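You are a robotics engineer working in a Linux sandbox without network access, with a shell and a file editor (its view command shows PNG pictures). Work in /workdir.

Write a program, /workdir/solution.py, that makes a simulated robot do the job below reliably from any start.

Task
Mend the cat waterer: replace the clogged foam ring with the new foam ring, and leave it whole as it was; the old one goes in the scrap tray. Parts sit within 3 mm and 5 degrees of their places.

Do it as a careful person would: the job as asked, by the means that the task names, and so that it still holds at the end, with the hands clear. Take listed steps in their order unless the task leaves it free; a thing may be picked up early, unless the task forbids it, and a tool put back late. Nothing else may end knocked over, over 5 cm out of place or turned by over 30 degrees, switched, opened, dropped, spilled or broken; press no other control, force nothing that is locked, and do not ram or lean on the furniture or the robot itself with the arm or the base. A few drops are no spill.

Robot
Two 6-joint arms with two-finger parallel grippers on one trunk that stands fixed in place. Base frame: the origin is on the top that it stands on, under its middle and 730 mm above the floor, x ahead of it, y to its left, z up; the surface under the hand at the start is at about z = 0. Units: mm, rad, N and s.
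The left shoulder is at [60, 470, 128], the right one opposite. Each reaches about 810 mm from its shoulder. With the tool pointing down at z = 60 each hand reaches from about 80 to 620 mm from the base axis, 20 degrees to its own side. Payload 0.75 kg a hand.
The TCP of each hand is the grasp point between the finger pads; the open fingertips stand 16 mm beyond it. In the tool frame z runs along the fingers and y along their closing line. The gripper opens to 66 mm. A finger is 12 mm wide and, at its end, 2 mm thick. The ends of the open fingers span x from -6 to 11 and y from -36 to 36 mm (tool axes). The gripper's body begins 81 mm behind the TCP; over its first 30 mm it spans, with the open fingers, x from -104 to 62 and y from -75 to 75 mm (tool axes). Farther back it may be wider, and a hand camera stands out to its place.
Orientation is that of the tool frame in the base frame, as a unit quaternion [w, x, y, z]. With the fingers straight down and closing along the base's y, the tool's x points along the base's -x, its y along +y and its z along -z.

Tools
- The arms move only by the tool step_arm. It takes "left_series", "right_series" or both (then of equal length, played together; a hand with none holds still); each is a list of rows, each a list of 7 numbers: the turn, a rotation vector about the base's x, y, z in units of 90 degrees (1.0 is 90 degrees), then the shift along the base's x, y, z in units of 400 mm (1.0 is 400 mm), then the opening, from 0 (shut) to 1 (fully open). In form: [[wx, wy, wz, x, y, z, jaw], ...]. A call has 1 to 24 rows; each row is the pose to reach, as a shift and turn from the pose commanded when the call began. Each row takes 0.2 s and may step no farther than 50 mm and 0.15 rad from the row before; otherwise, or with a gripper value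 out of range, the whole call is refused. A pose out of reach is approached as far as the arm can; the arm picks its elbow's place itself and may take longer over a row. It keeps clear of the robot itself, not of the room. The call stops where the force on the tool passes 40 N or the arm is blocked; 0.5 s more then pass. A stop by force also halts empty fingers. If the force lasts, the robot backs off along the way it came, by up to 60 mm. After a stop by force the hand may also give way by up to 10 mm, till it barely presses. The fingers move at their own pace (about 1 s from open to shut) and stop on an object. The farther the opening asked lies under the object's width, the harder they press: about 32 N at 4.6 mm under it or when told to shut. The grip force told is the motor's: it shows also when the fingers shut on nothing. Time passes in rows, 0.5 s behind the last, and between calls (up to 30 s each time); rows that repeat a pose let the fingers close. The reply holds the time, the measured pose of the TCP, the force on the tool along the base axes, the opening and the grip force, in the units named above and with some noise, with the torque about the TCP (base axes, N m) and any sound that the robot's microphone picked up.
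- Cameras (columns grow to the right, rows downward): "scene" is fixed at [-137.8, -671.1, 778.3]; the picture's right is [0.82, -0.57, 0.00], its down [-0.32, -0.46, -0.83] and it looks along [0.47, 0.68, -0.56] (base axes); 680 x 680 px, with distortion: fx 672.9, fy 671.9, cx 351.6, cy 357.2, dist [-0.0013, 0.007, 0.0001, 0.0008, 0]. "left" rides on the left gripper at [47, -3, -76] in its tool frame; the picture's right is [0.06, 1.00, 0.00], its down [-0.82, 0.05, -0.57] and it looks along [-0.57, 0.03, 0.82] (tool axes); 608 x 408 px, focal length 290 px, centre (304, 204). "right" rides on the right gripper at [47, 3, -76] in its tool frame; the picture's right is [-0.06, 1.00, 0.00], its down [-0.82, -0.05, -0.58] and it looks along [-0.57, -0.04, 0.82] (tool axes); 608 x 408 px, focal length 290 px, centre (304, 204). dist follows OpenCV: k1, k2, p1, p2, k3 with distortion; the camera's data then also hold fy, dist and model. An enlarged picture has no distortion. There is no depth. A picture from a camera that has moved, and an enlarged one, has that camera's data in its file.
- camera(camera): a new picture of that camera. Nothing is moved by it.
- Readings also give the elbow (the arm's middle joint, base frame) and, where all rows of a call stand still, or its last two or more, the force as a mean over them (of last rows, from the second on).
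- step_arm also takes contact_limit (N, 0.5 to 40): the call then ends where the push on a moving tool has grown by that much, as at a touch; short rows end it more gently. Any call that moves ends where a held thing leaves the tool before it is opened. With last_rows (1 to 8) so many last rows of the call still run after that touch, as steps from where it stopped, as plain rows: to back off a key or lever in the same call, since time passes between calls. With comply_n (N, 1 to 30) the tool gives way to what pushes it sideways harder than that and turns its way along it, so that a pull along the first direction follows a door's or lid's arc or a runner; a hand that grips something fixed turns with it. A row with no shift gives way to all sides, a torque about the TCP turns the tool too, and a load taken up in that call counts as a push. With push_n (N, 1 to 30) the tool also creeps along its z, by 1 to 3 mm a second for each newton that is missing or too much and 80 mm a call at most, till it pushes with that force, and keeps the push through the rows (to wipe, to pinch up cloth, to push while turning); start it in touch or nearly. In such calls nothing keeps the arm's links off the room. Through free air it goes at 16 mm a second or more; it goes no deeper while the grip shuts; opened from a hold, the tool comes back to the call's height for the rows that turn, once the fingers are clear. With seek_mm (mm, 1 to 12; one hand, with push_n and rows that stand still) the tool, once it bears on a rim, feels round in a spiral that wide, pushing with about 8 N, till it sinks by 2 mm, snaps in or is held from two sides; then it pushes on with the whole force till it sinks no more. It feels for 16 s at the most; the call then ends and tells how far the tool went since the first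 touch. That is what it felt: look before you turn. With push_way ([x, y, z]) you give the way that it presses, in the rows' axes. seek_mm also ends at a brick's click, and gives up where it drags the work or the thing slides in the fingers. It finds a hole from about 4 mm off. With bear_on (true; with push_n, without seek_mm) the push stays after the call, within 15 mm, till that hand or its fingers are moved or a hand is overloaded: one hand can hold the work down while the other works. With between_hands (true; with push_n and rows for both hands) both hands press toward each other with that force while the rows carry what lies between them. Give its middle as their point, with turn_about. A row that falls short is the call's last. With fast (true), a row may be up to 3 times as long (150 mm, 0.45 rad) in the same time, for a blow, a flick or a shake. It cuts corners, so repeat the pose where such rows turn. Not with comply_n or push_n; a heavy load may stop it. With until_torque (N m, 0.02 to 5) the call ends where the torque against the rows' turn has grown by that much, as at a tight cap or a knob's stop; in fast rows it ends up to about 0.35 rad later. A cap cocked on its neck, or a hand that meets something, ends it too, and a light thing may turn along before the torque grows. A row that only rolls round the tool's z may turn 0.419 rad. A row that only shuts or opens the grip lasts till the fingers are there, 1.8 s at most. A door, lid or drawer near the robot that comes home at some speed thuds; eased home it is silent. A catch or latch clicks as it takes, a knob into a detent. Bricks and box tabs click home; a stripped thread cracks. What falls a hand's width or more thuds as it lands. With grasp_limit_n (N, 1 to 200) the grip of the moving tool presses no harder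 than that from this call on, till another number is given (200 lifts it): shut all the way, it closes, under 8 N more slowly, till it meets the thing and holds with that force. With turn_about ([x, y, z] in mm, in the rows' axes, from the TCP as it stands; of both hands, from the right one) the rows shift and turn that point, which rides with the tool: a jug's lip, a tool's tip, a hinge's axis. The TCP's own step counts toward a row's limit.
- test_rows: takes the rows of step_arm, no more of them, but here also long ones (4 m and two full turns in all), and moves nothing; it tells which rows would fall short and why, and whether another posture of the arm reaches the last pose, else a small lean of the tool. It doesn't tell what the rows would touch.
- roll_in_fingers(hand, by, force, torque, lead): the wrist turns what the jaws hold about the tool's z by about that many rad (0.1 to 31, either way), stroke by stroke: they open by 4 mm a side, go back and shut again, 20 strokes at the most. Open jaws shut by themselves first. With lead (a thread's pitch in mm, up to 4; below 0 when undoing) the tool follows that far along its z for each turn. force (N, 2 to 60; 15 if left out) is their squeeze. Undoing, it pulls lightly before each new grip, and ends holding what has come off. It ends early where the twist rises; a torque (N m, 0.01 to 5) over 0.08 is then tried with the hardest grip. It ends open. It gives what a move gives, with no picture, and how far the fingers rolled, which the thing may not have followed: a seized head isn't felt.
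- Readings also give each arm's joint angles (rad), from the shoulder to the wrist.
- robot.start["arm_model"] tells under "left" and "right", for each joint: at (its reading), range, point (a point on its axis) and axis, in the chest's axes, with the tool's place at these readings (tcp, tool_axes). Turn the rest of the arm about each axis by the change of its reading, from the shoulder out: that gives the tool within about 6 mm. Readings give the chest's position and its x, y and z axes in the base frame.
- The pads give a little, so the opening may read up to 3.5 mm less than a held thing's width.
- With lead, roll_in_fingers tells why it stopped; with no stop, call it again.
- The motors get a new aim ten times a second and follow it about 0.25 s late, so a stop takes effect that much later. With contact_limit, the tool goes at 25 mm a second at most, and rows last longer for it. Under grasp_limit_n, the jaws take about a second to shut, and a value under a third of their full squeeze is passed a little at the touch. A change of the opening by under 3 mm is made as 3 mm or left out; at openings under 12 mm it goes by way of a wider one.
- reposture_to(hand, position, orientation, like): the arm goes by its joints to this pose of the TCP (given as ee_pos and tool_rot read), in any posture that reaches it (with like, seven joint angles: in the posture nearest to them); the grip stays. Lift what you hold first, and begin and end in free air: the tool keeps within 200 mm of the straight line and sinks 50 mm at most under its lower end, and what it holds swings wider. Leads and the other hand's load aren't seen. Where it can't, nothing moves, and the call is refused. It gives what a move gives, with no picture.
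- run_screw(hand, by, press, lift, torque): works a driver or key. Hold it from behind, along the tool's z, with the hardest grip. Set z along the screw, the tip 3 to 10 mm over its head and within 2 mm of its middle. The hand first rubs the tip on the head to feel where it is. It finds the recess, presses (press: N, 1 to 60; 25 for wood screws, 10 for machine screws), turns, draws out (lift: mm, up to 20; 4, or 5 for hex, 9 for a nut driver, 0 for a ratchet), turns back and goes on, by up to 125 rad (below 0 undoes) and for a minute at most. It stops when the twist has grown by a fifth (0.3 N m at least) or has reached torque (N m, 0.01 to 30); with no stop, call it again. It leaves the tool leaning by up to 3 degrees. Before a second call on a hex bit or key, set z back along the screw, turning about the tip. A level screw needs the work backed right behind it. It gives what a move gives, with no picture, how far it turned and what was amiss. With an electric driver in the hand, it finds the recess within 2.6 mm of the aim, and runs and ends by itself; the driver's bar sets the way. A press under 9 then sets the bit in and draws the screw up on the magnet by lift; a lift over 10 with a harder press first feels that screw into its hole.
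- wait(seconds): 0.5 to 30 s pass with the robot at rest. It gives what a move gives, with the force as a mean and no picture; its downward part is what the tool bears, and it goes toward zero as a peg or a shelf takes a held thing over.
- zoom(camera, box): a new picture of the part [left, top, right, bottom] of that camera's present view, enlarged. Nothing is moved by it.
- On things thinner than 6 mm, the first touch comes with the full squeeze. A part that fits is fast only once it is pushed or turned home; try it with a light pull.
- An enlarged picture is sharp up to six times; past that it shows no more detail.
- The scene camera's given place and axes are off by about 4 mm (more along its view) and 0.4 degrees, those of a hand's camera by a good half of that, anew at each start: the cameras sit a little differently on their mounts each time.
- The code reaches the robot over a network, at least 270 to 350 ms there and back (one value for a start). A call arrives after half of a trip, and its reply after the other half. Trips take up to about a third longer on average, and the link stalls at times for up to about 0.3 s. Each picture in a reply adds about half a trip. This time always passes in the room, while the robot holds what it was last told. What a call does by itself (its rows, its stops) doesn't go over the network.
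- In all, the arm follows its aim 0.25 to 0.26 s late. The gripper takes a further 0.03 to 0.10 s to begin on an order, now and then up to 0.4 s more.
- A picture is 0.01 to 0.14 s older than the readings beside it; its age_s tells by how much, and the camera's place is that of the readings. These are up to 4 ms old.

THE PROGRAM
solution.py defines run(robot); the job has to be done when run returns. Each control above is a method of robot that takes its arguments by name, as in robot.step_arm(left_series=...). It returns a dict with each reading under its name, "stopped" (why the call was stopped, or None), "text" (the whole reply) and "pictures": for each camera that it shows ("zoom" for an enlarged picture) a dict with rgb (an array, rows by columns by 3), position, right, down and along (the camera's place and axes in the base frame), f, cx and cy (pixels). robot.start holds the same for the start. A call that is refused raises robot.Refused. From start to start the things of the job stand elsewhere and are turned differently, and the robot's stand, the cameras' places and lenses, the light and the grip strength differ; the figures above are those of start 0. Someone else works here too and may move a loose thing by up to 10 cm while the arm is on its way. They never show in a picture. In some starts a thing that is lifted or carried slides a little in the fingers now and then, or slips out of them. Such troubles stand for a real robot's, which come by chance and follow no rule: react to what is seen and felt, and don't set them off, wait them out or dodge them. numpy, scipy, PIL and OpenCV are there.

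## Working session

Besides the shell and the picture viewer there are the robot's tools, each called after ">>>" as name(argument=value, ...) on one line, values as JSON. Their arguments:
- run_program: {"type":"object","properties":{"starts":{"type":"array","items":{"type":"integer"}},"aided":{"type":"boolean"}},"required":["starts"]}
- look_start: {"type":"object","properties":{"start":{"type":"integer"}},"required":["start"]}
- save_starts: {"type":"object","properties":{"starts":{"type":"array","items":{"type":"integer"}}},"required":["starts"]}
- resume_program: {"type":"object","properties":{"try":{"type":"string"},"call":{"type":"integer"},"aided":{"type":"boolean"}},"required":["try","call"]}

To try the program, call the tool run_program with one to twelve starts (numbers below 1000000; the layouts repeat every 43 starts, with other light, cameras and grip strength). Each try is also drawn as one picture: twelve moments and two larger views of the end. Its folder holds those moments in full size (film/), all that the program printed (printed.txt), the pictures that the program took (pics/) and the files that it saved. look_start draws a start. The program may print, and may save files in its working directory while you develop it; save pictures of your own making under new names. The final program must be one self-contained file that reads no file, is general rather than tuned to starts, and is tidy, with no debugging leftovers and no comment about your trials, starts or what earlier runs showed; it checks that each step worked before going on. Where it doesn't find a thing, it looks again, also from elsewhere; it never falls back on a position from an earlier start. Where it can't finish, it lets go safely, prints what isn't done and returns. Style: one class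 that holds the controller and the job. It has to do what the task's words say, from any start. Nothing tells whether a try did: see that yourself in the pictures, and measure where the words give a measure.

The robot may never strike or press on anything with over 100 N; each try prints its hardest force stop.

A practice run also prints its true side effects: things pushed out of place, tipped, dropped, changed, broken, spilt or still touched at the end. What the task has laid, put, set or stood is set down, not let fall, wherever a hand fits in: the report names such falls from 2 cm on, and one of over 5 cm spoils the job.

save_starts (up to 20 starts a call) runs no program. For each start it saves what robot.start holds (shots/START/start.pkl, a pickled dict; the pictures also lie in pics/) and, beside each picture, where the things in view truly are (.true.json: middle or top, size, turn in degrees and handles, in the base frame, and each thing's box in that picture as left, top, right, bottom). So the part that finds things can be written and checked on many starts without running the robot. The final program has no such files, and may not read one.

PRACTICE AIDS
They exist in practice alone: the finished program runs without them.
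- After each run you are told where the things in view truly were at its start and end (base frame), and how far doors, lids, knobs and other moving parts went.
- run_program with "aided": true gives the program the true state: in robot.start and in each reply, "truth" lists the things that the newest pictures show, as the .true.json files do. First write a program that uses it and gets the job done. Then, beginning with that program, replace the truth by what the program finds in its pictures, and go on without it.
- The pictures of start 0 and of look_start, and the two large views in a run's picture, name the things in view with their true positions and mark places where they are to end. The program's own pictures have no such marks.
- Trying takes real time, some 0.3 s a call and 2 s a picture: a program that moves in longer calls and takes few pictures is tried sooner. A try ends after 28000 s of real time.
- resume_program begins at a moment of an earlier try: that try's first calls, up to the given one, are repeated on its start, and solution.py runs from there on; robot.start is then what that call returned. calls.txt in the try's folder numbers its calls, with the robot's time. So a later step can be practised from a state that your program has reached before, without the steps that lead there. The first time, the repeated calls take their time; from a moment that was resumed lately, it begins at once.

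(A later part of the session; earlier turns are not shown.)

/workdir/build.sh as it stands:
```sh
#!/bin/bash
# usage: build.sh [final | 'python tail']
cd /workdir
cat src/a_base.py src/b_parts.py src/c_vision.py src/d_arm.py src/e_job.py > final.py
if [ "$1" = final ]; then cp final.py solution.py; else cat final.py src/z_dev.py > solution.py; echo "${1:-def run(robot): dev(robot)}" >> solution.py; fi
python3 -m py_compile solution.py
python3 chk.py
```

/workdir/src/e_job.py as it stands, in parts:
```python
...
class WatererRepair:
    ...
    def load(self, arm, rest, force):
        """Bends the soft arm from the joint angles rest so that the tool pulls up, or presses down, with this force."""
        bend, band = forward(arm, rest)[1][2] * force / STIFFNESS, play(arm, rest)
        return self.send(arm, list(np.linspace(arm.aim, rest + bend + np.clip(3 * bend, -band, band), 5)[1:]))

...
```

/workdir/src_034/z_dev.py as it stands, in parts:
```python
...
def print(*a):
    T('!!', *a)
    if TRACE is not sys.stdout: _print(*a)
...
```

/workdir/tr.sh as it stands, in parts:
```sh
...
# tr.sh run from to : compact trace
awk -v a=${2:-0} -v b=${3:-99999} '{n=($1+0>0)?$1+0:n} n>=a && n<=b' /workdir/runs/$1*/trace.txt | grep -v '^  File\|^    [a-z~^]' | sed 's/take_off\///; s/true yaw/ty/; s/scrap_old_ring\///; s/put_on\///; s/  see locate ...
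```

```bash
cd /workdir && cp -r src src_035; for r in 41 43 45 48; do echo == $r; grep -n 'foam ring slipped' -B6 runs/035_start$r/trace.txt | sed 's/put_on\///; s/scrap_old_ring\///; s/  */ /g; s/; the commanded.*//' | cut -c1-200; done
```

```text
== 41
182-158 R take/grasp/set_jaw [249.8 -77.8 37.5] F [-0.51, -1.08, 0.08] gap 54.2 0.6 
183-159 R take/grasp/rise/move [252.4 -75.5 139. ] F [-0.35, -0.43, -2.67] gap 54.2 0.8 
184-160 R take/put_aside/stand_at/set_down/travel/move [291.1 -1.1 61.1] F [0.27, 1.23, 0.97] gap 54.2 0.4 
185-161 see locate new foam ring [288.6 -1.5 26.7] [-0.1 -0.2 0.3] q 0.78 
186-162 R take/put_aside/stand_at/set_down/move [292.2 -0.1 47.4] F [0.65, 1.27, 1.22] gap 54.2 0.3 
187-163 R take/put_aside/stand_at/set_down/lower/move [293.5 -0.2 22.3] F [0.5, -0.3, 7.5] gap 54.4 1.2 row 9 (right hand): the held thing left the tool; the comman
188:!! The new foam ring slipped from the fingers.
== 43
168-140 see refine waterer [356.9 151.8 8.2] [0. 0.2 0.3] q 0.60 
169-140 see locate clogged foam ring [357.2 151.8 7.4] [-0.1 0.1 0. ] q 0.78 
170-141 L take/grasp/settle/move [360.3 152.4 68.7] F [0.77, -0.52, 1.21] gap 65.9 0.1 
171-142 L take/grasp/lower/move [360.3 152.2 41.7] F [0.82, -0.71, 1.35] gap 65.9 0.0 
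172-143 L take/grasp/set_jaw [360.3 152.2 41.2] F [0.61, 0.48, 5.62] gap 55.3 11.9 
173-144 L take/grasp/rise/move [360.8 151.6 105.5] F [-0.3, 0.3, -1.9] gap 52.1 1.1 row 8 (left hand): the held thing left the tool; the command
174:!! The clogged foam ring slipped from the fingers.
--
234-195 L take/grasp/settle/move [294.9 -2.3 67.8] F [-1.44, 3.46, -0.44] gap 65.9 0.0 
235-196 L take/grasp/lower/move [293.9 -0.9 35.3] F [0.37, -1.11, 1.42] gap 65.9 0.0 
236-197 L take/grasp/set_jaw [294.2 -0.7 35.3] F [0.59, -0.62, 1.55] gap 55.1 0.2 row 2 (left hand): the held thing left the tool; the command
237-198 L take/grasp/set_jaw [293.6 -1. 35.3] F [-0.78, 0.96, -0.43] gap 65.9 0.1 
238-199 L take/grasp/set_jaw [294. -0.8 35.5] F [-0.64, 1.27, 0.11] gap 51.5 2.2 row 2 (left hand): the held thing left the tool; the command
239-200 L take/grasp/rise/move [294.1 -0.5 55.3] F [-0.8, -0.2, -3.1] gap 51.5 0.0 row 3 (left hand): the held thing left the tool; the command
240:!! The new foam ring slipped from the fingers.
--
253-210 see locate new foam ring [290.7 1.3 2.2] [-0. 0.1 -0.9] q 0.76 
254-211 L take/grasp/settle/move [293.1 3.3 64.4] F [0.45, -1.21, 1.25] gap 65.5 0.1 
255-212 L take/grasp/settle/move [293.5 1.8 65.3] F [-2.18, 3.78, -0.72] gap 65.5 0.0 
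256-213 L take/grasp/lower/move [293.4 1.4 37.6] F [0.39, -0.72, 1.4] gap 65.5 0.1 
257-214 L take/grasp/set_jaw [293.5 1.4 37.1] F [0.31, -0.84, 2.25] gap 52.2 1.5 row 2 (left hand): the held thing left the tool; the command
258-215 L take/grasp/rise/move [293. 2.8 55.5] F [0.1, 0.3, -1.9] gap 49.6 1.8 row 3 (left hand): the held thing left the tool; the command
259:!! The new foam ring slipped from the fingers.
== 45
200-163 R take/grasp/set_jaw [ 264.8 -144.4 38.5] F [-1.18, -1.65, -0.02] gap 54.1 0.1 
201-164 R take/grasp/set_jaw [ 264.8 -144.4 38.5] F [-0.8, -1.5, -0.16] gap 66.0 0.1 
202-165 R take/grasp/set_jaw [ 264.8 -144.4 38.5] F [-0.57, -1.24, -0.02] gap 53.1 0.1 row 2 (right hand): the held thing left the tool; the comman
203-166 R take/grasp/set_jaw [ 264.5 -144.9 38.5] F [-0.1, -0.12, 0.41] gap 66.0 0.1 
204-167 R take/grasp/set_jaw [ 264.6 -144.9 38.6] F [-0.09, 0.02, 0.64] gap 49.9 1.5 row 3 (right hand): the held thing left the tool; the comman
205-168 R take/grasp/rise/move [ 263.9 -146.1 63.3] F [-0.4, -0.8, -2.6] gap 49.5 2.2 row 3 (right hand): the held thing left the tool; the comman
206:!! The new foam ring slipped from the fingers.
== 48
182-153 R take/grasp/set_jaw [ 229.9 -107.1 37.4] F [-1.63, -2.99, 0.03] gap 54.5 0.1 
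183-154 R take/grasp/set_jaw [ 230.3 -107.9 37.4] F [-1.31, -2.74, 0.11] gap 66.0 0.1 
184-155 R take/grasp/set_jaw [ 230. -107.1 37.3] F [-1.36, -2.77, 0.45] gap 51.5 0.3 
185-156 R take/grasp/set_jaw [ 230.6 -107.4 37.3] F [-0.78, -2.0, 0.7] gap 66.0 0.0 
186-157 R take/grasp/set_jaw [ 230.1 -107.2 37.2] F [-1.33, -2.07, 0.91] gap 50.2 2.4 row 1 (right hand): the held thing left the tool; the comman
187-158 R take/grasp/rise/move [ 229.6 -107.7 56.6] F [0.7, 0.1, -2.3] gap 49.8 1.3 row 3 (right hand): the held thing left the tool; the comman
188:!! The new foam ring slipped from the fingers.
```

```bash
cd /workdir && grep -n 'riser tube is not in' -B48 -A12 runs/035_start41/trace.txt | sed 's/put_on\///; s/scrap_old_ring\///; s/  */ /g; s/; the commanded.*//' | cut -c1-200
```

```text
216-190 L put_in/sits/find/travel/move [320.9 153.8 130.6] F [-0.04, -0.57, 1.1] gap 65.9 0.0 
217-191 see locate waterer [359.1 154.8 7.7] [0.1 0.1 0.1] q 0.66 
218-191 see refine waterer [359.1 154.8 7.7] [0.1 0.1 0.1] q 0.66 
219-191 see locate new foam ring [360.1 155.7 7.8] [ 0. 0. -0.] q 0.83 
220-192 L take/find/travel/move [346. 628.2 194.1] F [-2.17, -1.53, -1.58] gap 65.9 0.1 
221-193 see locate riser tube [386.5 628.1 -4.1] [-0.3 0. 2.1] q 0.73 
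222-194 L take/grasp/travel/move [389.1 629.2 151.8] F [-0.05, 0.73, 1.06] gap 65.9 0.2 
223-195 see locate riser tube [386.3 628.6 -3.7] [-0. 0.2 1.6] q 0.65 
224-196 L take/grasp/settle/move [390.8 628.4 132.9] F [0.77, 0.3, 1.5] gap 35.8 0.0 
225-197 L take/grasp/lower/move [388.3 627.9 103.8] F [0.67, 0.21, 1.55] gap 35.8 0.2 
226-198 L take/grasp/settle/move [388.2 627.8 103.3] F [-3.28, -1.19, -0.82] gap 35.8 0.1 
227-199 L take/grasp/settle/move [390.2 628.8 104.2] F [-3.14, -1.69, -0.93] gap 35.8 0.1 
228-200 L take/grasp/set_jaw [390.2 628.9 104.2] F [-1.93, -1.15, -0.16] gap 14.6 33.0 
229-201 L take/grasp/rise/move [390.3 630.2 211.6] F [0.41, 0.21, -2.91] gap 14.6 33.5 
230-202 L put_in/insert/travel/move [365.8 156. 172.8] F [0.44, -0.45, 0.19] gap 14.6 32.9 
231-203 see locate riser tube [362.8 158.4 64.2] [ 1.3 -0.3 0.2] q 0.66 
232-204 L put_in/insert/settle/move [363.7 155. 169. ] F [2.95, -3.33, 0.27] gap 14.6 33.0 
233-205 L put_in/insert/lower/move [360.7 158.2 118.3] F [-2.0, 1.6, -1.3] gap 14.6 33.1 row 17 (left hand): touch
234-206 L put_in/push_home/load [359.4 159.7 116.8] F [-2.19, 1.71, 10.73] gap 14.6 33.7 
235-207 L put_in/push_home/load [358.9 160.2 116.4] F [-2.77, 2.19, 16.35] gap 14.6 32.9 
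236-208 L put_in/push_home/load [358.2 160.2 116.2] F [-1.95, 2.19, 21.33] gap 14.6 33.4 
237-209 L put_in/push_home/load [358.2 160.2 116. ] F [-1.17, 0.01, 25.22] gap 14.6 32.9 
238-210 L put_in/push_home/load [358.1 160.1 112.1] F [-0.01, -0.54, 26.67] gap 14.6 33.2 
239-211 L put_in/push_home/bear [358.2 160.2 112.3] F [0.44, -0.69, 18.2] gap 14.6 32.7 
240-212 L put_in/push_home/bear [359.1 160.2 113.1] F [-2.82, 2.47, -0.78] gap 14.6 33.0 
241-213 L put_in/push_home/bear [358.9 160. 113.2] F [-0.14, 0.02, 0.01] gap 14.6 33.2 
242-214 L put_in/release/set_jaw [358.9 160. 113.2] F [0.43, -0.79, 0.37] gap 35.5 0.1 
243-215 L put_in/release/rise/move [360.1 159.6 164.8] F [-0.08, -0.13, -1.84] gap 35.5 0.0 
244-216 L put_in/sits/find/travel/move [317.5 159.4 205.8] F [2.64, -3.13, 1.16] gap 65.4 0.1 
245-217 see locate waterer [359.7 154.5 7.6] [0. 0. 0.] q 0.51 
246-217 see refine waterer [359.7 154.5 7.6] [0. 0.1 0. ] q 0.55 
247-217 see locate riser tube [356.6 160.5 7.7] [ 0. -0. 0.] q 0.63 
248-218 L put_in/press/travel/move [359.3 160.2 178.2] F [-0.9, 0.79, 0.58] gap 0.0 26.2 
249-219 L put_in/press/settle/move [359.2 161.3 172.2] F [3.37, -3.08, 0.94] gap 0.0 25.7 
250-220 L put_in/press/lower/move [359.3 160.7 144.7] F [0.23, 0.1, 8.18] gap 0.0 25.4 row 11 (left hand): touch
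251-221 L put_in/press/push_home/load [359.3 160.7 144.5] F [0.01, 0.05, 11.09] gap 0.0 26.0 
252-222 L put_in/press/push_home/load [359.2 160.7 144.3] F [1.5, -0.88, 17.76] gap 0.0 25.7 
253-223 L put_in/press/push_home/load [359.1 160.8 144.2] F [1.49, -1.46, 23.74] gap 0.0 25.7 
254-224 L put_in/press/push_home/load [359. 160.8 144.2] F [2.42, -1.85, 26.86] gap 0.0 26.2 
255-225 L put_in/press/push_home/load [359. 160.9 144.2] F [1.44, -1.89, 38.46] gap 0.0 26.1 
256-226 L put_in/press/push_home/bear [359.1 160.9 144.6] F [-1.28, 0.38, 16.79] gap 0.0 25.6 
257-227 L put_in/press/push_home/bear [359. 160.8 144.6] F [-0.55, 1.53, 4.79] gap 0.0 26.0 
258-228 L put_in/press/move [359.7 160.1 183. ] F [-0.15, 0.14, -1.77] gap 0.0 25.6 
259-229 L put_in/sits/find/travel/move [318.7 160.4 208.7] F [2.79, -2.7, 0.89] gap 65.9 0.0 
260-230 see locate waterer [359.5 154.3 7.8] [-0. 0.2 0. ] q 0.50 
261-230 see refine waterer [359.4 154.3 7.9] [-0. 0.3 0. ] q 0.54 
262-230 see locate riser tube [356.3 160.2 7.6] [-0.1 0.1 -0. ] q 0.58 
263-230 see locate riser tube [356.3 160.1 6.9] [-0.1 0.3 -0. ] q 0.57 
264:!! The riser tube is not in its place.
265-231 L withdraw/set_jaw [318.7 160.4 208.7] F [2.74, -3.1, 0.69] gap 65.9 0.0 
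266-232 L withdraw/rise/move [317.6 161.2 206.5] F [3.01, -3.42, 1.09] gap 65.9 0.1 
267-233 R withdraw/set_jaw [ 309.7 -175.9 250.7] F [-0.01, 0.39, -0.24] gap 65.9 0.1 
268-234 R withdraw/rise/move [ 310.1 -175.5 251. ] F [0.78, 1.07, 1.72] gap 65.9 0.1 
269-235 L take/find/travel/move [315.3 160.1 205.8] F [2.8, -3.43, 1.35] gap 65.9 0.1 
270-236 see locate waterer [359.4 154.5 7.8] [0. 0.1 0. ] q 0.49 
271-236 see refine waterer [359.4 154.5 7.9] [0. 0.2 0. ] q 0.53 
272-236 see locate riser tube [356.3 160.2 7.7] [-0.1 0. -0. ] q 0.61 
273-237 R take/grasp/hold_down/move [358.5 77.3 96.4] F [-2.15, -2.94, 0.69] gap 0.0 25.9 
274-238 R take/grasp/hold_down/lower/move [359.2 79.2 90.2] F [0.03, 1.45, 5.47] gap 0.0 25.5 
275-239 R take/grasp/hold_down/bear_down/load [359.3 79.6 89.6] F [1.06, 3.69, 25.37] gap 0.0 25.5 
276-240 L take/grasp/travel/move [359.8 160. 157.8] F [-0.18, -0.52, 0.99] gap 65.9 0.1 
```

```bash
cd /workdir && cat > solution.py <<'E'
import cv2, numpy as np
def run(robot):
    for cam in ('scene','left','right'):
        r = robot.camera(camera=cam)
        print(cam, [(t['name'], t.get('centre'), t.get('tilt')) for t in r.get('truth') or [] if 'ring' in t['name']])
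    r = robot.wait(seconds=1)
    print({k: r[k] for k in r if 'gap' in k or 'grip' in k or 'ee_pos' in k})
E
sed -n '142,146p;213,217p' runs/035_start43/calls.txt | cut -c1-200; python3 - <<'E'
import pickle
log=pickle.load(open('/workdir/runs/035_start43/log.pkl','rb'))
for n in (143,144,197,199,200,214,215):
    print(n, log[n][0], {k:(len(v),v[-1][-1]*66) if isinstance(v,list) else v for k,v in log[n][1].items()}, [l for l in log[n][2]['text'].split('\n') if 'stopped' in l or 'left_finger' in l or 'left_grip' in l or 'heard' in l])
E
```

```text
142 318.1 s step_arm
143 319.9 s step_arm
144 322.3 s step_arm
145 323.7 s step_arm
146 326.8 s step_arm
213 467.4 s step_arm
214 468.7 s step_arm
215 470.2 s step_arm
216 471.9 s step_arm
217 476.0 s step_arm
143 step_arm {'left_series': (3, 54.0)} ['left_finger_gap: 55.3', 'left_grip_force: 11.9']
144 step_arm {'left_series': (12, 54.0)} ['left_finger_gap: 52.1', 'left_grip_force: 1.1', 'stopped in row 8 (left hand): the held thing left the tool; the commanded pose is now the measured one']
197 step_arm {'left_series': (3, 54.0)} ['left_finger_gap: 55.1', 'left_grip_force: 0.2', 'stopped in row 2 (left hand): the held thing left the tool; the commanded pose is now the measured one']
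199 step_arm {'left_series': (3, 53.2)} ['left_finger_gap: 51.5', 'left_grip_force: 2.2', 'stopped in row 2 (left hand): the held thing left the tool; the commanded pose is now the measured one']
200 step_arm {'left_series': (13, 51.5)} ['left_finger_gap: 51.5', 'left_grip_force: 0.0', 'stopped in row 3 (left hand): the held thing left the tool; the commanded pose is now the measured one']
214 step_arm {'left_series': (3, 54.0)} ['left_finger_gap: 52.2', 'left_grip_force: 1.5', 'stopped in row 2 (left hand): the held thing left the tool; the commanded pose is now the measured one']
215 step_arm {'left_series': (13, 52.2)} ['left_finger_gap: 49.6', 'left_grip_force: 1.8', 'stopped in row 3 (left hand): the held thing left the tool; the commanded pose is now the measured one']
```

>>> resume_program(try="035_start43", call=144, aided=true)

```text
start 43: the program ran to its end; ended at 326 s after 4 calls; force stops 0; side effects: none; picture: runs/036_start43/film.png
truly, at the start (base frame, mm): new foam ring middle [234.0, -57.0, 25.0], turned 121.0 degrees; filter tray middle [360.0, 150.0, 77.0], turned -90.0 degrees; carbon filter middle [360.0, 150.0, 77.0], turned -90.0 degrees; steel top middle [360.0, 150.0, 91.0], turned -90.0 degrees; riser tube middle [360.0, 150.0, 90.0], turned -90.0 degrees; flower spout middle [360.0, 150.0, 131.0], turned -90.0 degrees; scrap top [310.0, 420.0, 13.0], turned -90.0 degrees; scrap tray middle [310.0, 420.0, 22.0], turned -90.0 degrees; red shorts middle [304.0, -429.0, 34.0], its own corners (two of the hem, then the upper outer ends) [[258.0, -419.0, 1.0], [267.0, -548.0, 1.0], [371.0, -547.0, 5.0], [397.0, -399.0, 2.0]], the middle of its top edge [324.0, -505.0, 1.0], 18% lying open; address label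 middle [240.0, 660.0, 77.0], turned -90.0 degrees; label feeder middle [266.0, 660.0, 40.0], turned -90.0 degrees; waterer basin middle [360.0, 150.0, 44.0], turned -90.0 degrees; toy fish middle [97.0, 615.0, 13.0], turned -5.0 degrees; grey project board middle [360.0, 150.0, 5.0], turned -90.0 degrees; treat box middle [98.0, 705.0, 18.0], turned -87.0 degrees
truly, at the end (base frame, mm): new foam ring middle [234.0, -57.0, 25.0], turned 121.0 degrees; filter tray middle [229.0, 278.0, 27.0], turned -87.0 degrees; carbon filter middle [100.0, 179.0, 14.0], turned -89.0 degrees; steel top middle [459.0, 318.0, 27.0], turned -89.0 degrees; cordless pump middle [360.0, 150.0, 38.0], turned -90.0 degrees; riser tube middle [132.0, 47.0, 42.0], turned -87.0 degrees; flower spout middle [446.0, 473.0, 23.0], turned -90.0 degrees; clogged foam ring middle [360.0, 150.0, 31.0], turned -94.0 degrees; scrap top [310.0, 420.0, 13.0], turned -90.0 degrees; waterer basin middle [360.0, 150.0, 44.0], turned -90.0 degrees; grey project board middle [360.0, 150.0, 5.0], turned -90.0 degrees; cat waterer leaflet middle [657.0, 150.0, 133.0], turned -90.0 degrees; scrap tray middle [310.0, 420.0, 22.0], turned -90.0 degrees; red shorts middle [304.0, -429.0, 34.0], its own corners (two of the hem, then the upper outer ends) [[258.0, -419.0, 1.0], [267.0, -548.0, 1.0], [371.0, -547.0, 5.0], [397.0, -399.0, 2.0]], the middle of its top edge [324.0, -505.0, 1.0], 18% lying open
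scene [('new foam ring', [234.0, -57.0, 25.0], 0), ('clogged foam ring', [360.0, 150.0, 35.0], 2)]
left [('new foam ring', [234.0, -57.0, 25.0], 0), ('clogged foam ring', [360.0, 150.0, 31.0], 0)]
right [('new foam ring', [234.0, -57.0, 25.0], 0), ('clogged foam ring', [360.0, 150.0, 31.0], 0)]
{'left_ee_pos': [361.9, 146.8, 109.1], 'left_finger_gap': 54.9, 'left_grip_force': 0.0, 'right_ee_pos': [312.1, -177.2, 246.3], 'right_finger_gap': 65.9, 'right_grip_force': 0.0}
```

>>> resume_program(try="035_start48", call=158, aided=true)

```text
start 48: the program ran to its end; ended at 349 s after 4 calls; force stops 0; side effects: fo foam is still touched; picture: runs/037_start48/film.png
truly, at the start (base frame, mm): new foam ring middle [232.0, -107.0, 25.0], turned 72.0 degrees; filter tray middle [360.0, 150.0, 77.0], turned -90.0 degrees; carbon filter middle [360.0, 150.0, 77.0], turned -90.0 degrees; steel top middle [360.0, 150.0, 91.0], turned -90.0 degrees; riser tube middle [360.0, 150.0, 90.0], turned -90.0 degrees; flower spout middle [360.0, 150.0, 131.0], turned -90.0 degrees; scrap top [310.0, 420.0, 13.0], turned -90.0 degrees; scrap tray middle [310.0, 420.0, 22.0], turned -90.0 degrees; red shorts middle [304.0, -429.0, 34.0], its own corners (two of the hem, then the upper outer ends) [[258.0, -419.0, 1.0], [267.0, -548.0, 1.0], [371.0, -547.0, 5.0], [397.0, -399.0, 2.0]], the middle of its top edge [324.0, -505.0, 1.0], 18% lying open; waterer basin middle [360.0, 150.0, 44.0], turned -90.0 degrees; grey project board middle [360.0, 150.0, 5.0], turned -90.0 degrees; address label middle [240.0, 660.0, 77.0], turned -90.0 degrees; label feeder middle [266.0, 660.0, 40.0], turned -90.0 degrees; cat waterer leaflet middle [657.0, 150.0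, 133.0], turned -90.0 degrees
truly, at the end (base frame, mm): new foam ring middle [231.0, -108.0, 25.0], turned 75.0 degrees; filter tray middle [98.0, 209.0, 18.0], turned -91.0 degrees; carbon filter middle [253.0, 280.0, 23.0], turned -90.0 degrees; steel top middle [456.0, 316.0, 27.0], turned -89.0 degrees; cordless pump middle [360.0, 150.0, 38.0], turned -90.0 degrees; riser tube middle [441.0, 473.0, 51.0], turned -100.0 degrees; flower spout middle [269.0, 6.0, 23.0], turned -91.0 degrees; clogged foam ring middle [309.0, 420.0, 29.0], turned -91.0 degrees; scrap top [310.0, 420.0, 13.0], turned -90.0 degrees; waterer basin middle [360.0, 150.0, 44.0], turned -90.0 degrees; grey project board middle [360.0, 150.0, 5.0], turned -90.0 degrees; scrap tray middle [310.0, 420.0, 22.0], turned -90.0 degrees; red shorts middle [304.0, -429.0, 34.0], its own corners (two of the hem, then the upper outer ends) [[258.0, -419.0, 1.0], [267.0, -548.0, 1.0], [371.0, -547.0, 5.0], [397.0, -399.0, 2.0]], the middle of its top edge [324.0, -505.0, 1.0], 18% lying open; address label middle [240.0, 660.0, 77.0], turned -90.0 degrees
scene [('new foam ring', [231.0, -108.0, 25.0], 0), ('clogged foam ring', [309.0, 420.0, 29.0], 0)]
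left [('new foam ring', [231.0, -108.0, 25.0], 0), ('clogged foam ring', [309.0, 420.0, 29.0], 0)]
right [('new foam ring', [231.0, -108.0, 25.0], 0), ('clogged foam ring', [309.0, 420.0, 29.0], 0)]
{'left_ee_pos': [281.7, 298.8, 315.5], 'left_finger_gap': 66.0, 'left_grip_force': 0.0, 'right_ee_pos': [231.2, -102.1, 57.7], 'right_finger_gap': 50.8, 'right_grip_force': 0.1}
```

```bash
cd /workdir && ls; ls runs | head -60; grep -l grasp_limit -r --include=*.py . | head
```

```text
__pycache__
an.py
arm.py
b1.py
b2.py
b3.py
b4.py
b5.py
ba.py
ba2.py
ba3.py
ba4.py
bm.py
build.sh
cache
chk.py
devlib.py
devlib2.py
dj.py
dr.py
dr2.py
e1.py
ed.py
ev.py
exp.py
explib.py
f1.py
f2.py
f3.py
final.py
fr.py
g1.py
g2.py
geo.py
k1.py
lib.py
m.png
mont.py
o1.py
o2.py
o3.py
pics
pj.py
plans.txt
rf.py
rg.py
rp.py
rt.py
runs
shots
sim0.py
solution.py
src
src_026
src_027
src_029
src_030
src_031
src_034
src_035
st.sh
start0
summ.py
t_anch.py
t_anch2.py
t_anch3.py
t_anch4.py
t_cam.py
t_disc.py
t_fall.py
t_mv.py
t_pump.py
t_pump2.py
t_pump3.py
t_scene.py
t_spot.py
t_tip.py
tail1.py
tr.sh
vis.py
x1.py
004_start17
005_start17
006_start17
007_start17
008_start17
009_start17
009_start6
010_start17
010_start6
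011_start17
012_start17
013_start17
014_start17
015_start17
016_start17
017_start17
018_start17
019_start17
020_start17
021_start17
022_start17
023_start17
024_start0
024_start1
024_start2
024_start3
024_start4
024_start5
024_start6
024_start7
025_start0
025_start1
025_start39
025_start6
026_start10
026_start2
026_start3
026_start4
026_start5
026_start7
026_start8
026_start9
027_start0
027_start7
028_start11
028_start12
028_start13
028_start14
029_start15
029_start16
029_start18
029_start19
029_start20
029_start21
029_start22
029_start23
029_start24
029_start25
029_start26
029_start27
./explib.py
./x1.py
./exp.py
./runs/022_start17/solution.py
./runs/019_start17/solution.py
./runs/020_start17/solution.py
./runs/008_start17/solution.py
./runs/014_start17/solution.py
./runs/007_start17/solution.py
./runs/006_start17/solution.py
```

```bash
cd /workdir && cat rg.py | head -30; for r in 019 020 021 022 023; do echo == $r; sed -n '/^def run/,$p' runs/${r}_start17/solution.py | head -30 | cut -c1-220; head -c 1800 runs/${r}_start17/printed.txt | cut -c1-170; done
```

```text
import re,glob,sys
for d in sorted(sum((glob.glob(f'runs/{p}*') for p in sys.argv[1:]),[])):
    L=open(d+'/trace.txt').read().split('\n'); out=[];cur=None;last=''
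    for i,l in enumerate(L):
        m=re.search(r'see \w+ (.*?) \[',l)
        if m and m[1]!='waterer': last=m[1]
        g=re.search(r'gap (\S+) (\S+)',l)
        if 'grasp/set_jaw' in l and 'foam' in last:
            cur=(cur or last[:3]+':')+(' %s/%s'%(g[1],g[2]) if float(g[1])<60 else ' |')
        elif cur and 'grasp/move' in l:
            cur+=' > %s/%s'%(g[1],g[2]); 
            if any('slipped' in x for x in L[i:i+5]): cur+=' SLIP'
            out.append(cur);cur=None
    print(d[5:],'  '.join(out))
== 019
def run(robot):
    WatererRepair(robot).mend()


# ================================================================ development harness (not part of the final file)
import pickle, sys, traceback, json, time
np.set_printoptions(precision=1, suppress=True, linewidth=220)
TRACE = open('trace.txt', 'w') if not globals().get('OFFLINE') else sys.stdout
def T(*a): print(*a, file=TRACE, flush=True)
class Break(BaseException): pass
class Tape:
    brk = False
    """Logs every call; first replays the calls of an earlier run from its log."""
    def __init__(s, robot, replay=None, upto=0):
        s.r, s.log, s.n, s.upto, s.truth, s.last = robot, [], 0, upto, {}, None
        s.Refused = getattr(robot, 'Refused', KeyError)
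        s.old = pickle.load(open(f'/workdir/runs/{replay}/log.pkl', 'rb')) if replay else None
        s.start = s.keep('start', {}, s.thaw(s.old[0][2]) if replay else dict(robot.start))
    def thaw(s, r):
        r = dict(r); r['pictures'] = {k: {**p, 'rgb': cv2.imdecode(p['png'], 1)} for k, p in r.get('pictures', {}).items()}; return r
    def keep(s, name, kw, r):
        o = dict(r); o['pictures'] = {k: {**{a: b for a, b in p.items() if a != 'rgb'}, 'png': p['png'] if 'png' in p else cv2.imencode('.png', np.asarray(p['rgb'], np.uint8))[1]} for k, p in (r.get('pictures') or {}).it
        s.log.append((name, kw, o))
        if 'left_ee_pos' in r: s.last = r
        if o['pictures']: s.truth = {t['name']: t for t in r.get('truth') or []}
        return r
    def __getattr__(s, name):
        def call(**kw):
            if s.brk and s.n == s.upto: s.brk = False; raise Break()
            s.n += 1
calls 188 time 381.1
== 020
def run(robot):
    WatererRepair(robot).mend()


# ================================================================ development harness (not part of the final file)
import pickle, sys, traceback, json, time
np.set_printoptions(precision=1, suppress=True, linewidth=220)
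TRACE = open('trace.txt', 'w') if not globals().get('OFFLINE') else sys.stdout
def T(*a): print(*a, file=TRACE, flush=True)
class Break(BaseException): pass
class Tape:
    brk = False
    """Logs every call; first replays the calls of an earlier run from its log."""
    def __init__(s, robot, replay=None, upto=0):
        s.r, s.log, s.n, s.upto, s.truth, s.last = robot, [], 0, upto, {}, None
        s.Refused = getattr(robot, 'Refused', KeyError)
        s.old = pickle.load(open(f'/workdir/runs/{replay}/log.pkl', 'rb')) if replay else None
        s.start = s.keep('start', {}, s.thaw(s.old[0][2]) if replay else dict(robot.start))
    def thaw(s, r):
        r = dict(r); r['pictures'] = {k: {**p, 'rgb': cv2.imdecode(p['png'], 1)} for k, p in r.get('pictures', {}).items()}; return r
    def keep(s, name, kw, r):
        o = dict(r); o['pictures'] = {k: {**{a: b for a, b in p.items() if a != 'rgb'}, 'png': p['png'] if 'png' in p else cv2.imencode('.png', np.asarray(p['rgb'], np.uint8))[1]} for k, p in (r.get('pictures') or {}).it
        s.log.append((name, kw, o))
        if 'left_ee_pos' in r: s.last = r
        if o['pictures']: s.truth = {t['name']: t for t in r.get('truth') or []}
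        return r
    def __getattr__(s, name):
        def call(**kw):
            if s.brk and s.n == s.upto: s.brk = False; raise Break()
            s.n += 1
calls 179 time 361.6
== 021
def run(robot):
    WatererRepair(robot).mend()


# ================================================================ development harness (not part of the final file)
import pickle, sys, traceback, json, time
np.set_printoptions(precision=1, suppress=True, linewidth=220)
TRACE = open('trace.txt', 'w') if not globals().get('OFFLINE') else sys.stdout
def T(*a): print(*a, file=TRACE, flush=True)
class Break(BaseException): pass
class Tape:
    brk = False
    """Logs every call; first replays the calls of an earlier run from its log."""
    def __init__(s, robot, replay=None, upto=0):
        s.r, s.log, s.n, s.upto, s.truth, s.last = robot, [], 0, upto, {}, None
        s.Refused = getattr(robot, 'Refused', KeyError)
        s.old = pickle.load(open(f'/workdir/runs/{replay}/log.pkl', 'rb')) if replay else None
        s.start = s.keep('start', {}, s.thaw(s.old[0][2]) if replay else dict(robot.start))
    def thaw(s, r):
        r = dict(r); r['pictures'] = {k: {**p, 'rgb': cv2.imdecode(p['png'], 1)} for k, p in r.get('pictures', {}).items()}; return r
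    def keep(s, name, kw, r):
        o = dict(r); o['pictures'] = {k: {**{a: b for a, b in p.items() if a != 'rgb'}, 'png': p['png'] if 'png' in p else cv2.imencode('.png', np.asarray(p['rgb'], np.uint8))[1]} for k, p in (r.get('pictures') or {}).it
        s.log.append((name, kw, o))
        if 'left_ee_pos' in r: s.last = r
        if o['pictures']: s.truth = {t['name']: t for t in r.get('truth') or []}
        return r
    def __getattr__(s, name):
        def call(**kw):
            if s.brk and s.n == s.upto: s.brk = False; raise Break()
            s.n += 1
calls 201 time 399.6
== 022
def run(robot):
    WatererRepair(robot).mend()


# ================================================================ development harness (not part of the final file)
import pickle, sys, traceback, json, time
np.set_printoptions(precision=1, suppress=True, linewidth=220)
TRACE = open('trace.txt', 'w') if not globals().get('OFFLINE') else sys.stdout
def T(*a): print(*a, file=TRACE, flush=True)
class Break(BaseException): pass
class Tape:
    brk = False
    """Logs every call; first replays the calls of an earlier run from its log."""
    def __init__(s, robot, replay=None, upto=0):
        s.r, s.log, s.n, s.upto, s.truth, s.last = robot, [], 0, upto, {}, None
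        s.Refused = getattr(robot, 'Refused', KeyError)
        s.old = pickle.load(open(f'/workdir/runs/{replay}/log.pkl', 'rb')) if replay else None
        s.start = s.keep('start', {}, s.thaw(s.old[0][2]) if replay else dict(robot.start))
    def thaw(s, r):
        r = dict(r); r['pictures'] = {k: {**p, 'rgb': cv2.imdecode(p['png'], 1)} for k, p in r.get('pictures', {}).items()}; return r
    def keep(s, name, kw, r):
        o = dict(r); o['pictures'] = {k: {**{a: b for a, b in p.items() if a != 'rgb'}, 'png': p['png'] if 'png' in p else cv2.imencode('.png', np.asarray(p['rgb'], np.uint8))[1]} for k, p in (r.get('pictures') or {}).it
        s.log.append((name, kw, o))
        if 'left_ee_pos' in r: s.last = r
        if o['pictures']: s.truth = {t['name']: t for t in r.get('truth') or []}
        return r
    def __getattr__(s, name):
        def call(**kw):
            if s.brk and s.n == s.upto: s.brk = False; raise Break()
            s.n += 1
^^^^^^
  File "solution.py", line 507, in send
    reply = self.robot.step_arm(**{arm.name + "_series": rows}, **options)
  File "solution.py", line 924, in call
    assert s.old[s.n][0] == name, (s.n, s.old[s.n][0], name)
           ^^^^^^^^^^^^^^^^^^^^^
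AssertionError: (125, 'camera', 'step_arm')

calls 125 time 242.1
== 023
def run(robot):
    WatererRepair(robot).mend()


# ================================================================ development harness (not part of the final file)
import pickle, sys, traceback, json, time
np.set_printoptions(precision=1, suppress=True, linewidth=220)
TRACE = open('trace.txt', 'w') if not globals().get('OFFLINE') else sys.stdout
_print = print
def T(*a): _print(*a, file=TRACE, flush=True)
def print(*a):
    T('!!', *a)
    if TRACE is not sys.stdout: _print(*a)
class Break(BaseException): pass
class Tape:
    brk = False
    """Logs every call; first replays the calls of an earlier run from its log."""
    def __init__(s, robot, replay=None, upto=0):
        s.r, s.log, s.n, s.upto, s.truth, s.last = robot, [], 0, upto, {}, None
        s.Refused = getattr(robot, 'Refused', KeyError)
        s.old = pickle.load(open(f'/workdir/runs/{replay}/log.pkl', 'rb')) if replay else None
        s.start = s.keep('start', {}, s.thaw(s.old[0][2]) if replay else dict(robot.start))
    def thaw(s, r):
        r = dict(r); r['pictures'] = {k: {**p, 'rgb': cv2.imdecode(p['png'], 1)} for k, p in r.get('pictures', {}).items()}; return r
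    def keep(s, name, kw, r):
        o = dict(r); o['pictures'] = {k: {**{a: b for a, b in p.items() if a != 'rgb'}, 'png': p['png'] if 'png' in p else cv2.imencode('.png', np.asarray(p['rgb'], np.uint8))[1]} for k, p in (r.get('pictures') or {}).it
        s.log.append((name, kw, o))
        if 'left_ee_pos' in r: s.last = r
        if o['pictures']: s.truth = {t['name']: t for t in r.get('truth') or []}
        return r
The new foam ring was not seen in the hand.
The new foam ring was not seen in the hand.
calls 322 time 624.5
```

```bash
cd /workdir && for r in 014 019 020 021; do echo == $r; awk '/print\(.calls., tape.n/{f=1} f' runs/${r}_start17/solution.py | tail -n +3 | cut -c1-200 | head -24; done; sed -i "s#'grasp/move' in l#'grasp/rise' in l#" rg.py; python3 rg.py 031 034 035
```

```text
== 014
def run(robot): dev(robot)
== 019

def x(job,tape):
    a=job.left; ring=job.new_ring
    def shot(tag):
        v=job.look(a); cv2.imwrite(f'x_{tape.n}_{tag}.png',v.rgb[40:300,170:430,::-1]); t=tape.truth.get('new foam ring'); T(tape.n,tag,t and (t['centre'],t['size'],t['tilt']))
    for f in (1,2):
        job.set_jaw(a,20); job.set_jaw(a,0,grasp_limit_n=f); job.send(a,[a.aim]*5); shot(f'f{f}')
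    job.set_jaw(a,20); job.set_jaw(a,8.5,grasp_limit_n=200); job.send(a,[a.aim]*5); shot('p85')
    job.set_jaw(a,20); job.set_jaw(a,0,grasp_limit_n=5); job.send(a,[a.aim]*5); shot('f5')
    a.holds,a.held=ring,inv(a.pose)@ring.pose
    goal=job.basin.pose@inv(a.held)
    job.travel(a,moved(goal,(0,0,60)),150); job.settle(a,moved(goal,(0,0,48)),.7); shot('above')
    T('left',job.lower(a,at_height(goal,job.basin.pose[2,3]+55),4)); shot('down')
    job.release(a); shot('after')
def run(robot): dev(robot,'018_start17',158,after=x)
== 020

def x(job,tape):
    a=job.left; ring=job.new_ring
    def shot(tag):
        v=job.look(a); cv2.imwrite(f'x_{tape.n}_{tag}.png',v.rgb[20:280,150:410,::-1]); t=tape.truth.get('new foam ring'); T(tape.n,tag,t and (t['centre'],t['size'],t['tilt'])); return np.array(t['cen
    job.set_jaw(a,0,grasp_limit_n=5)
    a.holds,a.held=ring,inv(a.pose)@ring.pose
    goal=job.basin.pose@inv(a.held)
    job.travel(a,moved(goal,(0,0,60)),150); job.settle(a,moved(goal,(0,0,48)),.7); c=shot('above')
    g=moved(a.pose,(360-c[0],150-c[1],67-c[2]))
    job.settle(a,g,.6); c=shot('near')
    g=moved(a.pose,(360-c[0],150-c[1],0))
    for dz in (5,10,16,26):
        job.move(a,moved(g,(0,0,-dz)),step=2); shot(f'd{dz}')
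    job.release(a); shot('after')
def run(robot): dev(robot,'018_start17',158,after=x)
== 021
def x(job,tape):
    a=job.left; ring=job.new_ring; ring.offset,ring.grip,ring.width,ring.opening=0,36,55,66
    spot=ring.pose.copy()
    def shot(tag,save=True):
        v=job.look(a); t=tape.truth.get('new foam ring')
        if save: cv2.imwrite(f'x_{tape.n}_{tag}.png',v.rgb[20:280,174:434,::-1])
        T('##',tape.n,tag,t and (t['centre'],t['tilt']),a.pose[:3,3],a.gap,tape.last['left_grip_force'],tape.last['stopped']); return np.array(t['centre'])
    for gap,off in ((54.5,(0,0)),(54.5,(2,0)),(54,(0,2)),(55,(-3,0))):
        a.jaw=1; job.find(a,ring); g=job.grip_on(a,ring)
        job.move(a,moved(g,(0,0,35))); job.settle(a,moved(g,(0,0,28))); job.lower(a,g,0); job.settle(a,g,1.3)
        job.set_jaw(a,gap,grasp_limit_n=200); job.send(a,[a.aim]*3); held=inv(a.pose)@ring.pose
        for _ in range(3):
            if not job.move(a,at_height(g,140),step=10): break
        shot('lift',False)
        goal=job.basin.pose@inv(held)
        for _ in range(3):
            if not job.move(a,at_height(goal,140),moved(goal,(0,0,50))): break
        job.settle(a,moved(goal,(0,0,42)),.7); c=shot('above',False)
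        g=moved(a.pose,(360+off[0]-c[0],150+off[1]-c[1],67-c[2]))
        job.settle(a,g,.6); c=shot('near')
        for dz in (7,18):
            job.move(a,moved(g,(0,0,-dz)),step=2); shot(f'd{dz}',dz==18)
        job.move(a,at_height(a.pose,140),step=8); c=shot('up',False)
        if c[2]<90: return
031_start28 clo: 55.2/9.1 > 55.2/9.3  new: 54.0/0.1 | 52.8/0.1 | 52.0/0.0 > 52.0/0.0 SLIP  new: 54.0/1.2 > 54.0/0.4  new: 54.0/0.0 | 53.2/0.5 > 53.2/0.4
031_start29 clo: 55.4/9.5 > 55.4/9.1  new: 53.8/0.4 > 53.8/0.1
031_start30 clo: 55.7/6.0 > 55.7/5.8  new: 53.8/0.8 > 53.8/0.9
031_start31 clo: 52.9/0.3 | 53.2/0.3 | 50.2/2.4 > 50.5/0.0 SLIP  clo: 54.0/1.4 > 53.7/0.4  new: 54.0/0.0 | 53.5/0.0 | 51.0/0.4 > 51.3/1.1  new: 54.0/1.0 > 54.0/1.3
031_start32 clo: 55.4/6.7 > 55.4/6.9  new: 54.2/0.6 > 54.2/0.3  new: 53.8/0.4 > 53.4/0.3
031_start33 clo: 55.3/9.6 > 55.3/8.8  new: 53.9/0.8 > 53.9/0.1  new: 53.5/0.1 | 51.8/0.3 | 51.4/1.1 > 51.4/0.9
031_start34 clo: 55.5/6.4 > 55.5/6.8  new: 54.1/0.3 | 53.2/0.6 > 53.2/0.3  new: 54.1/0.7 > 54.1/0.5
031_start35 
031_start36 clo: 55.5/6.6 > 55.5/7.0  new: 54.1/0.5 > 54.1/1.0  new: 54.1/0.4 > 54.1/0.1
031_start37 clo: 53.8/0.6 > 55.4/9.8  new: 52.8/1.4 > 52.8/1.0  new: 52.6/0.9 > 52.6/0.8
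031_start38 
031_start40 clo: 55.6/6.4 > 52.9/0.6 SLIP  clo: 55.4/9.1 > 55.4/8.9  new: 52.7/1.3 > 52.5/0.6
034_start28 clo: 55.6/6.7 > 55.6/6.5  new: 52.4/0.8 > 52.4/0.6
034_start31 clo: 52.1/1.1 > 52.4/0.1 SLIP  clo: 54.0/0.7 > 54.0/0.5  new: 53.7/0.0 | 52.9/0.2 | 52.1/0.8 > 52.1/0.5  new: 54.0/0.3 | 53.5/0.3 | 51.3/0.0 > 51.3/0.9
034_start35 clo: 55.5/5.4 > 55.5/5.1  new: 53.6/0.1 | 51.5/0.6 > 51.5/1.2  new: 54.2/0.3 | 53.3/0.6 > 53.3/0.2
034_start38 clo: 55.7/7.3 > 55.7/6.7  new: 53.8/0.3 | 52.9/0.9 > 52.9/0.4
035_start41 clo: 53.8/0.9 > 53.8/0.1  new: 54.2/0.6 > 54.2/0.8  new: 53.9/0.5 > 53.9/0.2
035_start42 clo: 55.4/9.4 > 55.4/9.5  new: 52.6/0.6 > 52.6/0.6  new: 55.1/0.1 | 51.7/0.7 > 51.7/0.5  new: 54.1/0.5 > 54.1/0.5
035_start43 clo: 55.3/11.9 > 52.1/1.1 SLIP  clo: 55.3/11.7 > 55.3/11.7  new: 53.0/1.3 > 52.8/0.7  new: 55.1/0.2 | 51.5/2.2 > 51.5/0.0 SLIP  new: 52.2/1.5 > 49.6/1.8 SLIP  new: 52.4/0.8 > 52.4/0.3
035_start44 clo: 53.1/2.5 > 55.1/13.5  new: 52.8/0.8 > 52.8/0.8
035_start45 clo: 55.4/9.2 > 55.4/9.0  new: 54.1/0.1 | 53.1/0.1 | 49.9/1.5 > 49.5/2.2 SLIP  new: 54.1/0.3 | 53.1/0.6 > 53.1/0.6  new: 55.2/0.0 | 51.8/0.5 > 51.8/0.9
035_start46 clo: 55.4/6.9 > 55.4/6.4  new: 54.3/1.1 > 54.0/0.1  new: 53.8/0.7 > 53.8/0.6
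035_start47 clo: 55.5/8.2 > 55.5/8.6  new: 52.8/1.1 > 52.8/0.3
035_start48 clo: 55.4/11.0 > 55.4/11.8  new: 54.5/0.1 | 51.5/0.3 | 50.2/2.4 > 49.8/1.3 SLIP  new: 53.8/0.2 | 53.1/0.3 | 52.1/0.1 > 52.1/0.6  new: 53.8/0.8 > 53.8/0.5
035_start49 clo: 55.4/8.8 > 55.4/8.8  new: 52.4/1.3 > 52.4/1.0  new: 53.8/0.4 > 53.8/0.4
035_start50 clo: 55.6/6.4 > 55.6/6.3  new: 53.7/1.2 > 53.7/0.7
035_start51 clo: 55.6/5.8 > 55.6/6.3  new: 54.0/0.2 | 53.2/0.2 | 52.1/0.1 > 52.1/0.1  new: 53.7/0.6 > 53.7/0.5
035_start52 clo: 55.5/7.0 > 55.5/7.1  new: 53.6/0.8 > 53.6/0.1  new: 52.4/1.3 > 52.4/0.5
```

```bash
cd /workdir && ./build.sh '
def x(job,tape):
    a=job.right; ring=job.new_ring; g0=job.grip_on(a,ring)
    def st(): return "%s/%s%s"%(a.gap,a.squeeze,"!" if tape.last["stopped"] else "")
    def tr():
        job.look(a); t=tape.truth.get("new foam ring"); return t["centre"],t["tilt"]
    for deep,gaps,lim in [(0,[54],200),(0,[51],200),(0,[48],200),(0,[44],200),(0,[38],200),(0,[60,57,54,51],200),(7,[51],200),(7,[48],200),(7,[44],200),(0,[0],1),(0,[0],2),(0,[0],4)]:
        a.jaw=1; job.move(a,moved(g0,(0,0,45))); job.sight(job.look(a),ring,15); g=moved(job.grip_on(a,ring),(0,0,-deep))
        job.settle(a,moved(g,(0,0,30))); job.lower(a,g,0); job.settle(a,g,1.3); out=[]
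        for gap in gaps:
            a.jaw=gap/66; job.send(a,[a.aim],grasp_limit_n=lim); out.append(st())
        for _ in range(3): job.send(a,[a.aim]); out.append(st())
        out.append("UP")
        for _ in range(3):
            s=job.move(a,moved(g,(0,0,18)),step=6); out.append(st())
            if not s: break
        for _ in range(3): job.send(a,[a.aim]*6); out.append(st())
        print(deep,gaps,lim,*out,tr())
        job.move(a,g,step=4); a.jaw=1; job.send(a,[a.aim],grasp_limit_n=200)
def run(robot): dev(robot,"035_start48",152,after=x)
'
```

```text
(no output)
```

>>> resume_program(try="035_start48", call=152, aided=true)

```text
start 48: the program ran to its end; ended at 713 s after 190 calls; force stops 0; side effects: none; picture: runs/038_start48/film.png
truly, at the start (base frame, mm): new foam ring middle [232.0, -107.0, 25.0], turned 72.0 degrees; filter tray middle [360.0, 150.0, 77.0], turned -90.0 degrees; carbon filter middle [360.0, 150.0, 77.0], turned -90.0 degrees; steel top middle [360.0, 150.0, 91.0], turned -90.0 degrees; riser tube middle [360.0, 150.0, 90.0], turned -90.0 degrees; flower spout middle [360.0, 150.0, 131.0], turned -90.0 degrees; scrap top [310.0, 420.0, 13.0], turned -90.0 degrees; scrap tray middle [310.0, 420.0, 22.0], turned -90.0 degrees; red shorts middle [304.0, -429.0, 34.0], its own corners (two of the hem, then the upper outer ends) [[258.0, -419.0, 1.0], [267.0, -548.0, 1.0], [371.0, -547.0, 5.0], [397.0, -399.0, 2.0]], the middle of its top edge [324.0, -505.0, 1.0], 18% lying open; waterer basin middle [360.0, 150.0, 44.0], turned -90.0 degrees; grey project board middle [360.0, 150.0, 5.0], turned -90.0 degrees; address label middle [240.0, 660.0, 77.0], turned -90.0 degrees; label feeder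 middle [266.0, 660.0, 40.0], turned -90.0 degrees; cat waterer leaflet middle [657.0, 150.0, 133.0], turned -90.0 degrees
truly, at the end (base frame, mm): new foam ring middle [236.0, -103.0, 25.0], turned 76.0 degrees; filter tray middle [98.0, 209.0, 18.0], turned -91.0 degrees; carbon filter middle [253.0, 281.0, 23.0], turned -90.0 degrees; steel top middle [456.0, 316.0, 27.0], turned -89.0 degrees; cordless pump middle [360.0, 150.0, 38.0], turned -90.0 degrees; riser tube middle [441.0, 473.0, 51.0], turned -100.0 degrees; flower spout middle [269.0, 6.0, 23.0], turned -91.0 degrees; clogged foam ring middle [309.0, 420.0, 29.0], turned -91.0 degrees; scrap top [310.0, 420.0, 13.0], turned -90.0 degrees; waterer basin middle [360.0, 150.0, 44.0], turned -90.0 degrees; grey project board middle [360.0, 150.0, 5.0], turned -90.0 degrees; scrap tray middle [310.0, 420.0, 22.0], turned -90.0 degrees; red shorts middle [304.0, -429.0, 34.0], its own corners (two of the hem, then the upper outer ends) [[258.0, -419.0, 1.0], [267.0, -548.0, 1.0], [371.0, -547.0, 5.0], [397.0, -399.0, 2.0]], the middle of its top edge [324.0, -505.0, 1.0], 18% lying open; address label middle [240.0, 660.0, 77.0], turned -90.0 degrees
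0 [54] 200 55.1/0.0 55.1/0.1 55.1/0.0 55.1/0.0 UP 55.1/0.1 55.1/0.1 55.1/0.1 55.1/0.2 ([232.0, -108.0, 25.0], 0)
0 [51] 200 48.8/1.5! 50.2/1.1 50.2/1.0 50.2/0.6 UP 50.2/0.7 50.2/1.3 50.2/0.3 50.2/0.8 ([232.0, -107.0, 40.0], 0)
0 [48] 200 45.5/2.7! 48.5/2.1 47.2/1.6 47.2/1.9 UP 47.2/0.9 47.2/1.6 47.2/1.9 47.2/1.6 ([232.0, -107.0, 41.0], 0)
0 [44] 200 42.6/4.8! 42.6/4.3 42.6/4.5 42.6/4.2 UP 42.6/3.4 42.6/3.8 42.6/3.7 42.6/3.6 ([233.0, -107.0, 41.0], 0)
0 [38] 200 39.9/6.0! 37.3/1.6! 38.0/0.7! 35.6/2.0! UP 39.6/12.2! 38.0/11.1 38.0/1.2 38.0/0.9! 38.6/1.8! ([231.0, -107.0, 25.0], 0)
0 [60, 57, 54, 51] 200 60.1/0.2 57.1/0.0 54.1/0.3 60.1/1.0 51.2/6.3 50.2/1.2 50.2/1.1 UP 50.2/1.0 50.2/1.2 50.2/0.6 50.2/0.7 ([231.0, -106.0, 40.0], 0)
7 [51] 200 48.8/1.5! 50.8/0.6 50.8/0.8 50.8/1.1 UP 50.8/0.9 50.8/1.2 50.8/0.9 50.8/0.7 ([233.0, -105.0, 39.0], 0)
7 [48] 200 47.2/1.7! 42.9/14.2 48.2/1.7 47.9/1.4 UP 47.9/1.4 47.9/1.1 47.9/1.4 47.9/1.3 ([235.0, -105.0, 41.0], 1)
7 [44] 200 42.6/4.4! 42.6/3.4 42.6/3.6 42.6/3.8 UP 42.6/4.0 42.6/3.7 42.6/4.3 42.6/4.5 ([234.0, -105.0, 40.0], 1)
0 [0] 1 53.1/0.7 52.8/1.0 53.1/1.2 53.1/1.0 UP 53.1/1.4 52.8/1.0 53.1/0.4 53.1/1.0 ([235.0, -104.0, 41.0], 0)
0 [0] 2 47.9/2.2 47.9/1.6 47.5/2.0 47.5/1.9 UP 47.5/1.8 47.5/1.3 47.5/2.2 47.5/1.6 ([237.0, -104.0, 43.0], 0)
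0 [0] 4 46.5/2.2 41.2/3.9 41.6/4.0 41.6/3.8 UP 41.6/4.3 41.6/4.4 41.6/4.1 41.6/4.5 ([235.0, -105.0, 43.0], 0)
calls 342 time 712.9
```

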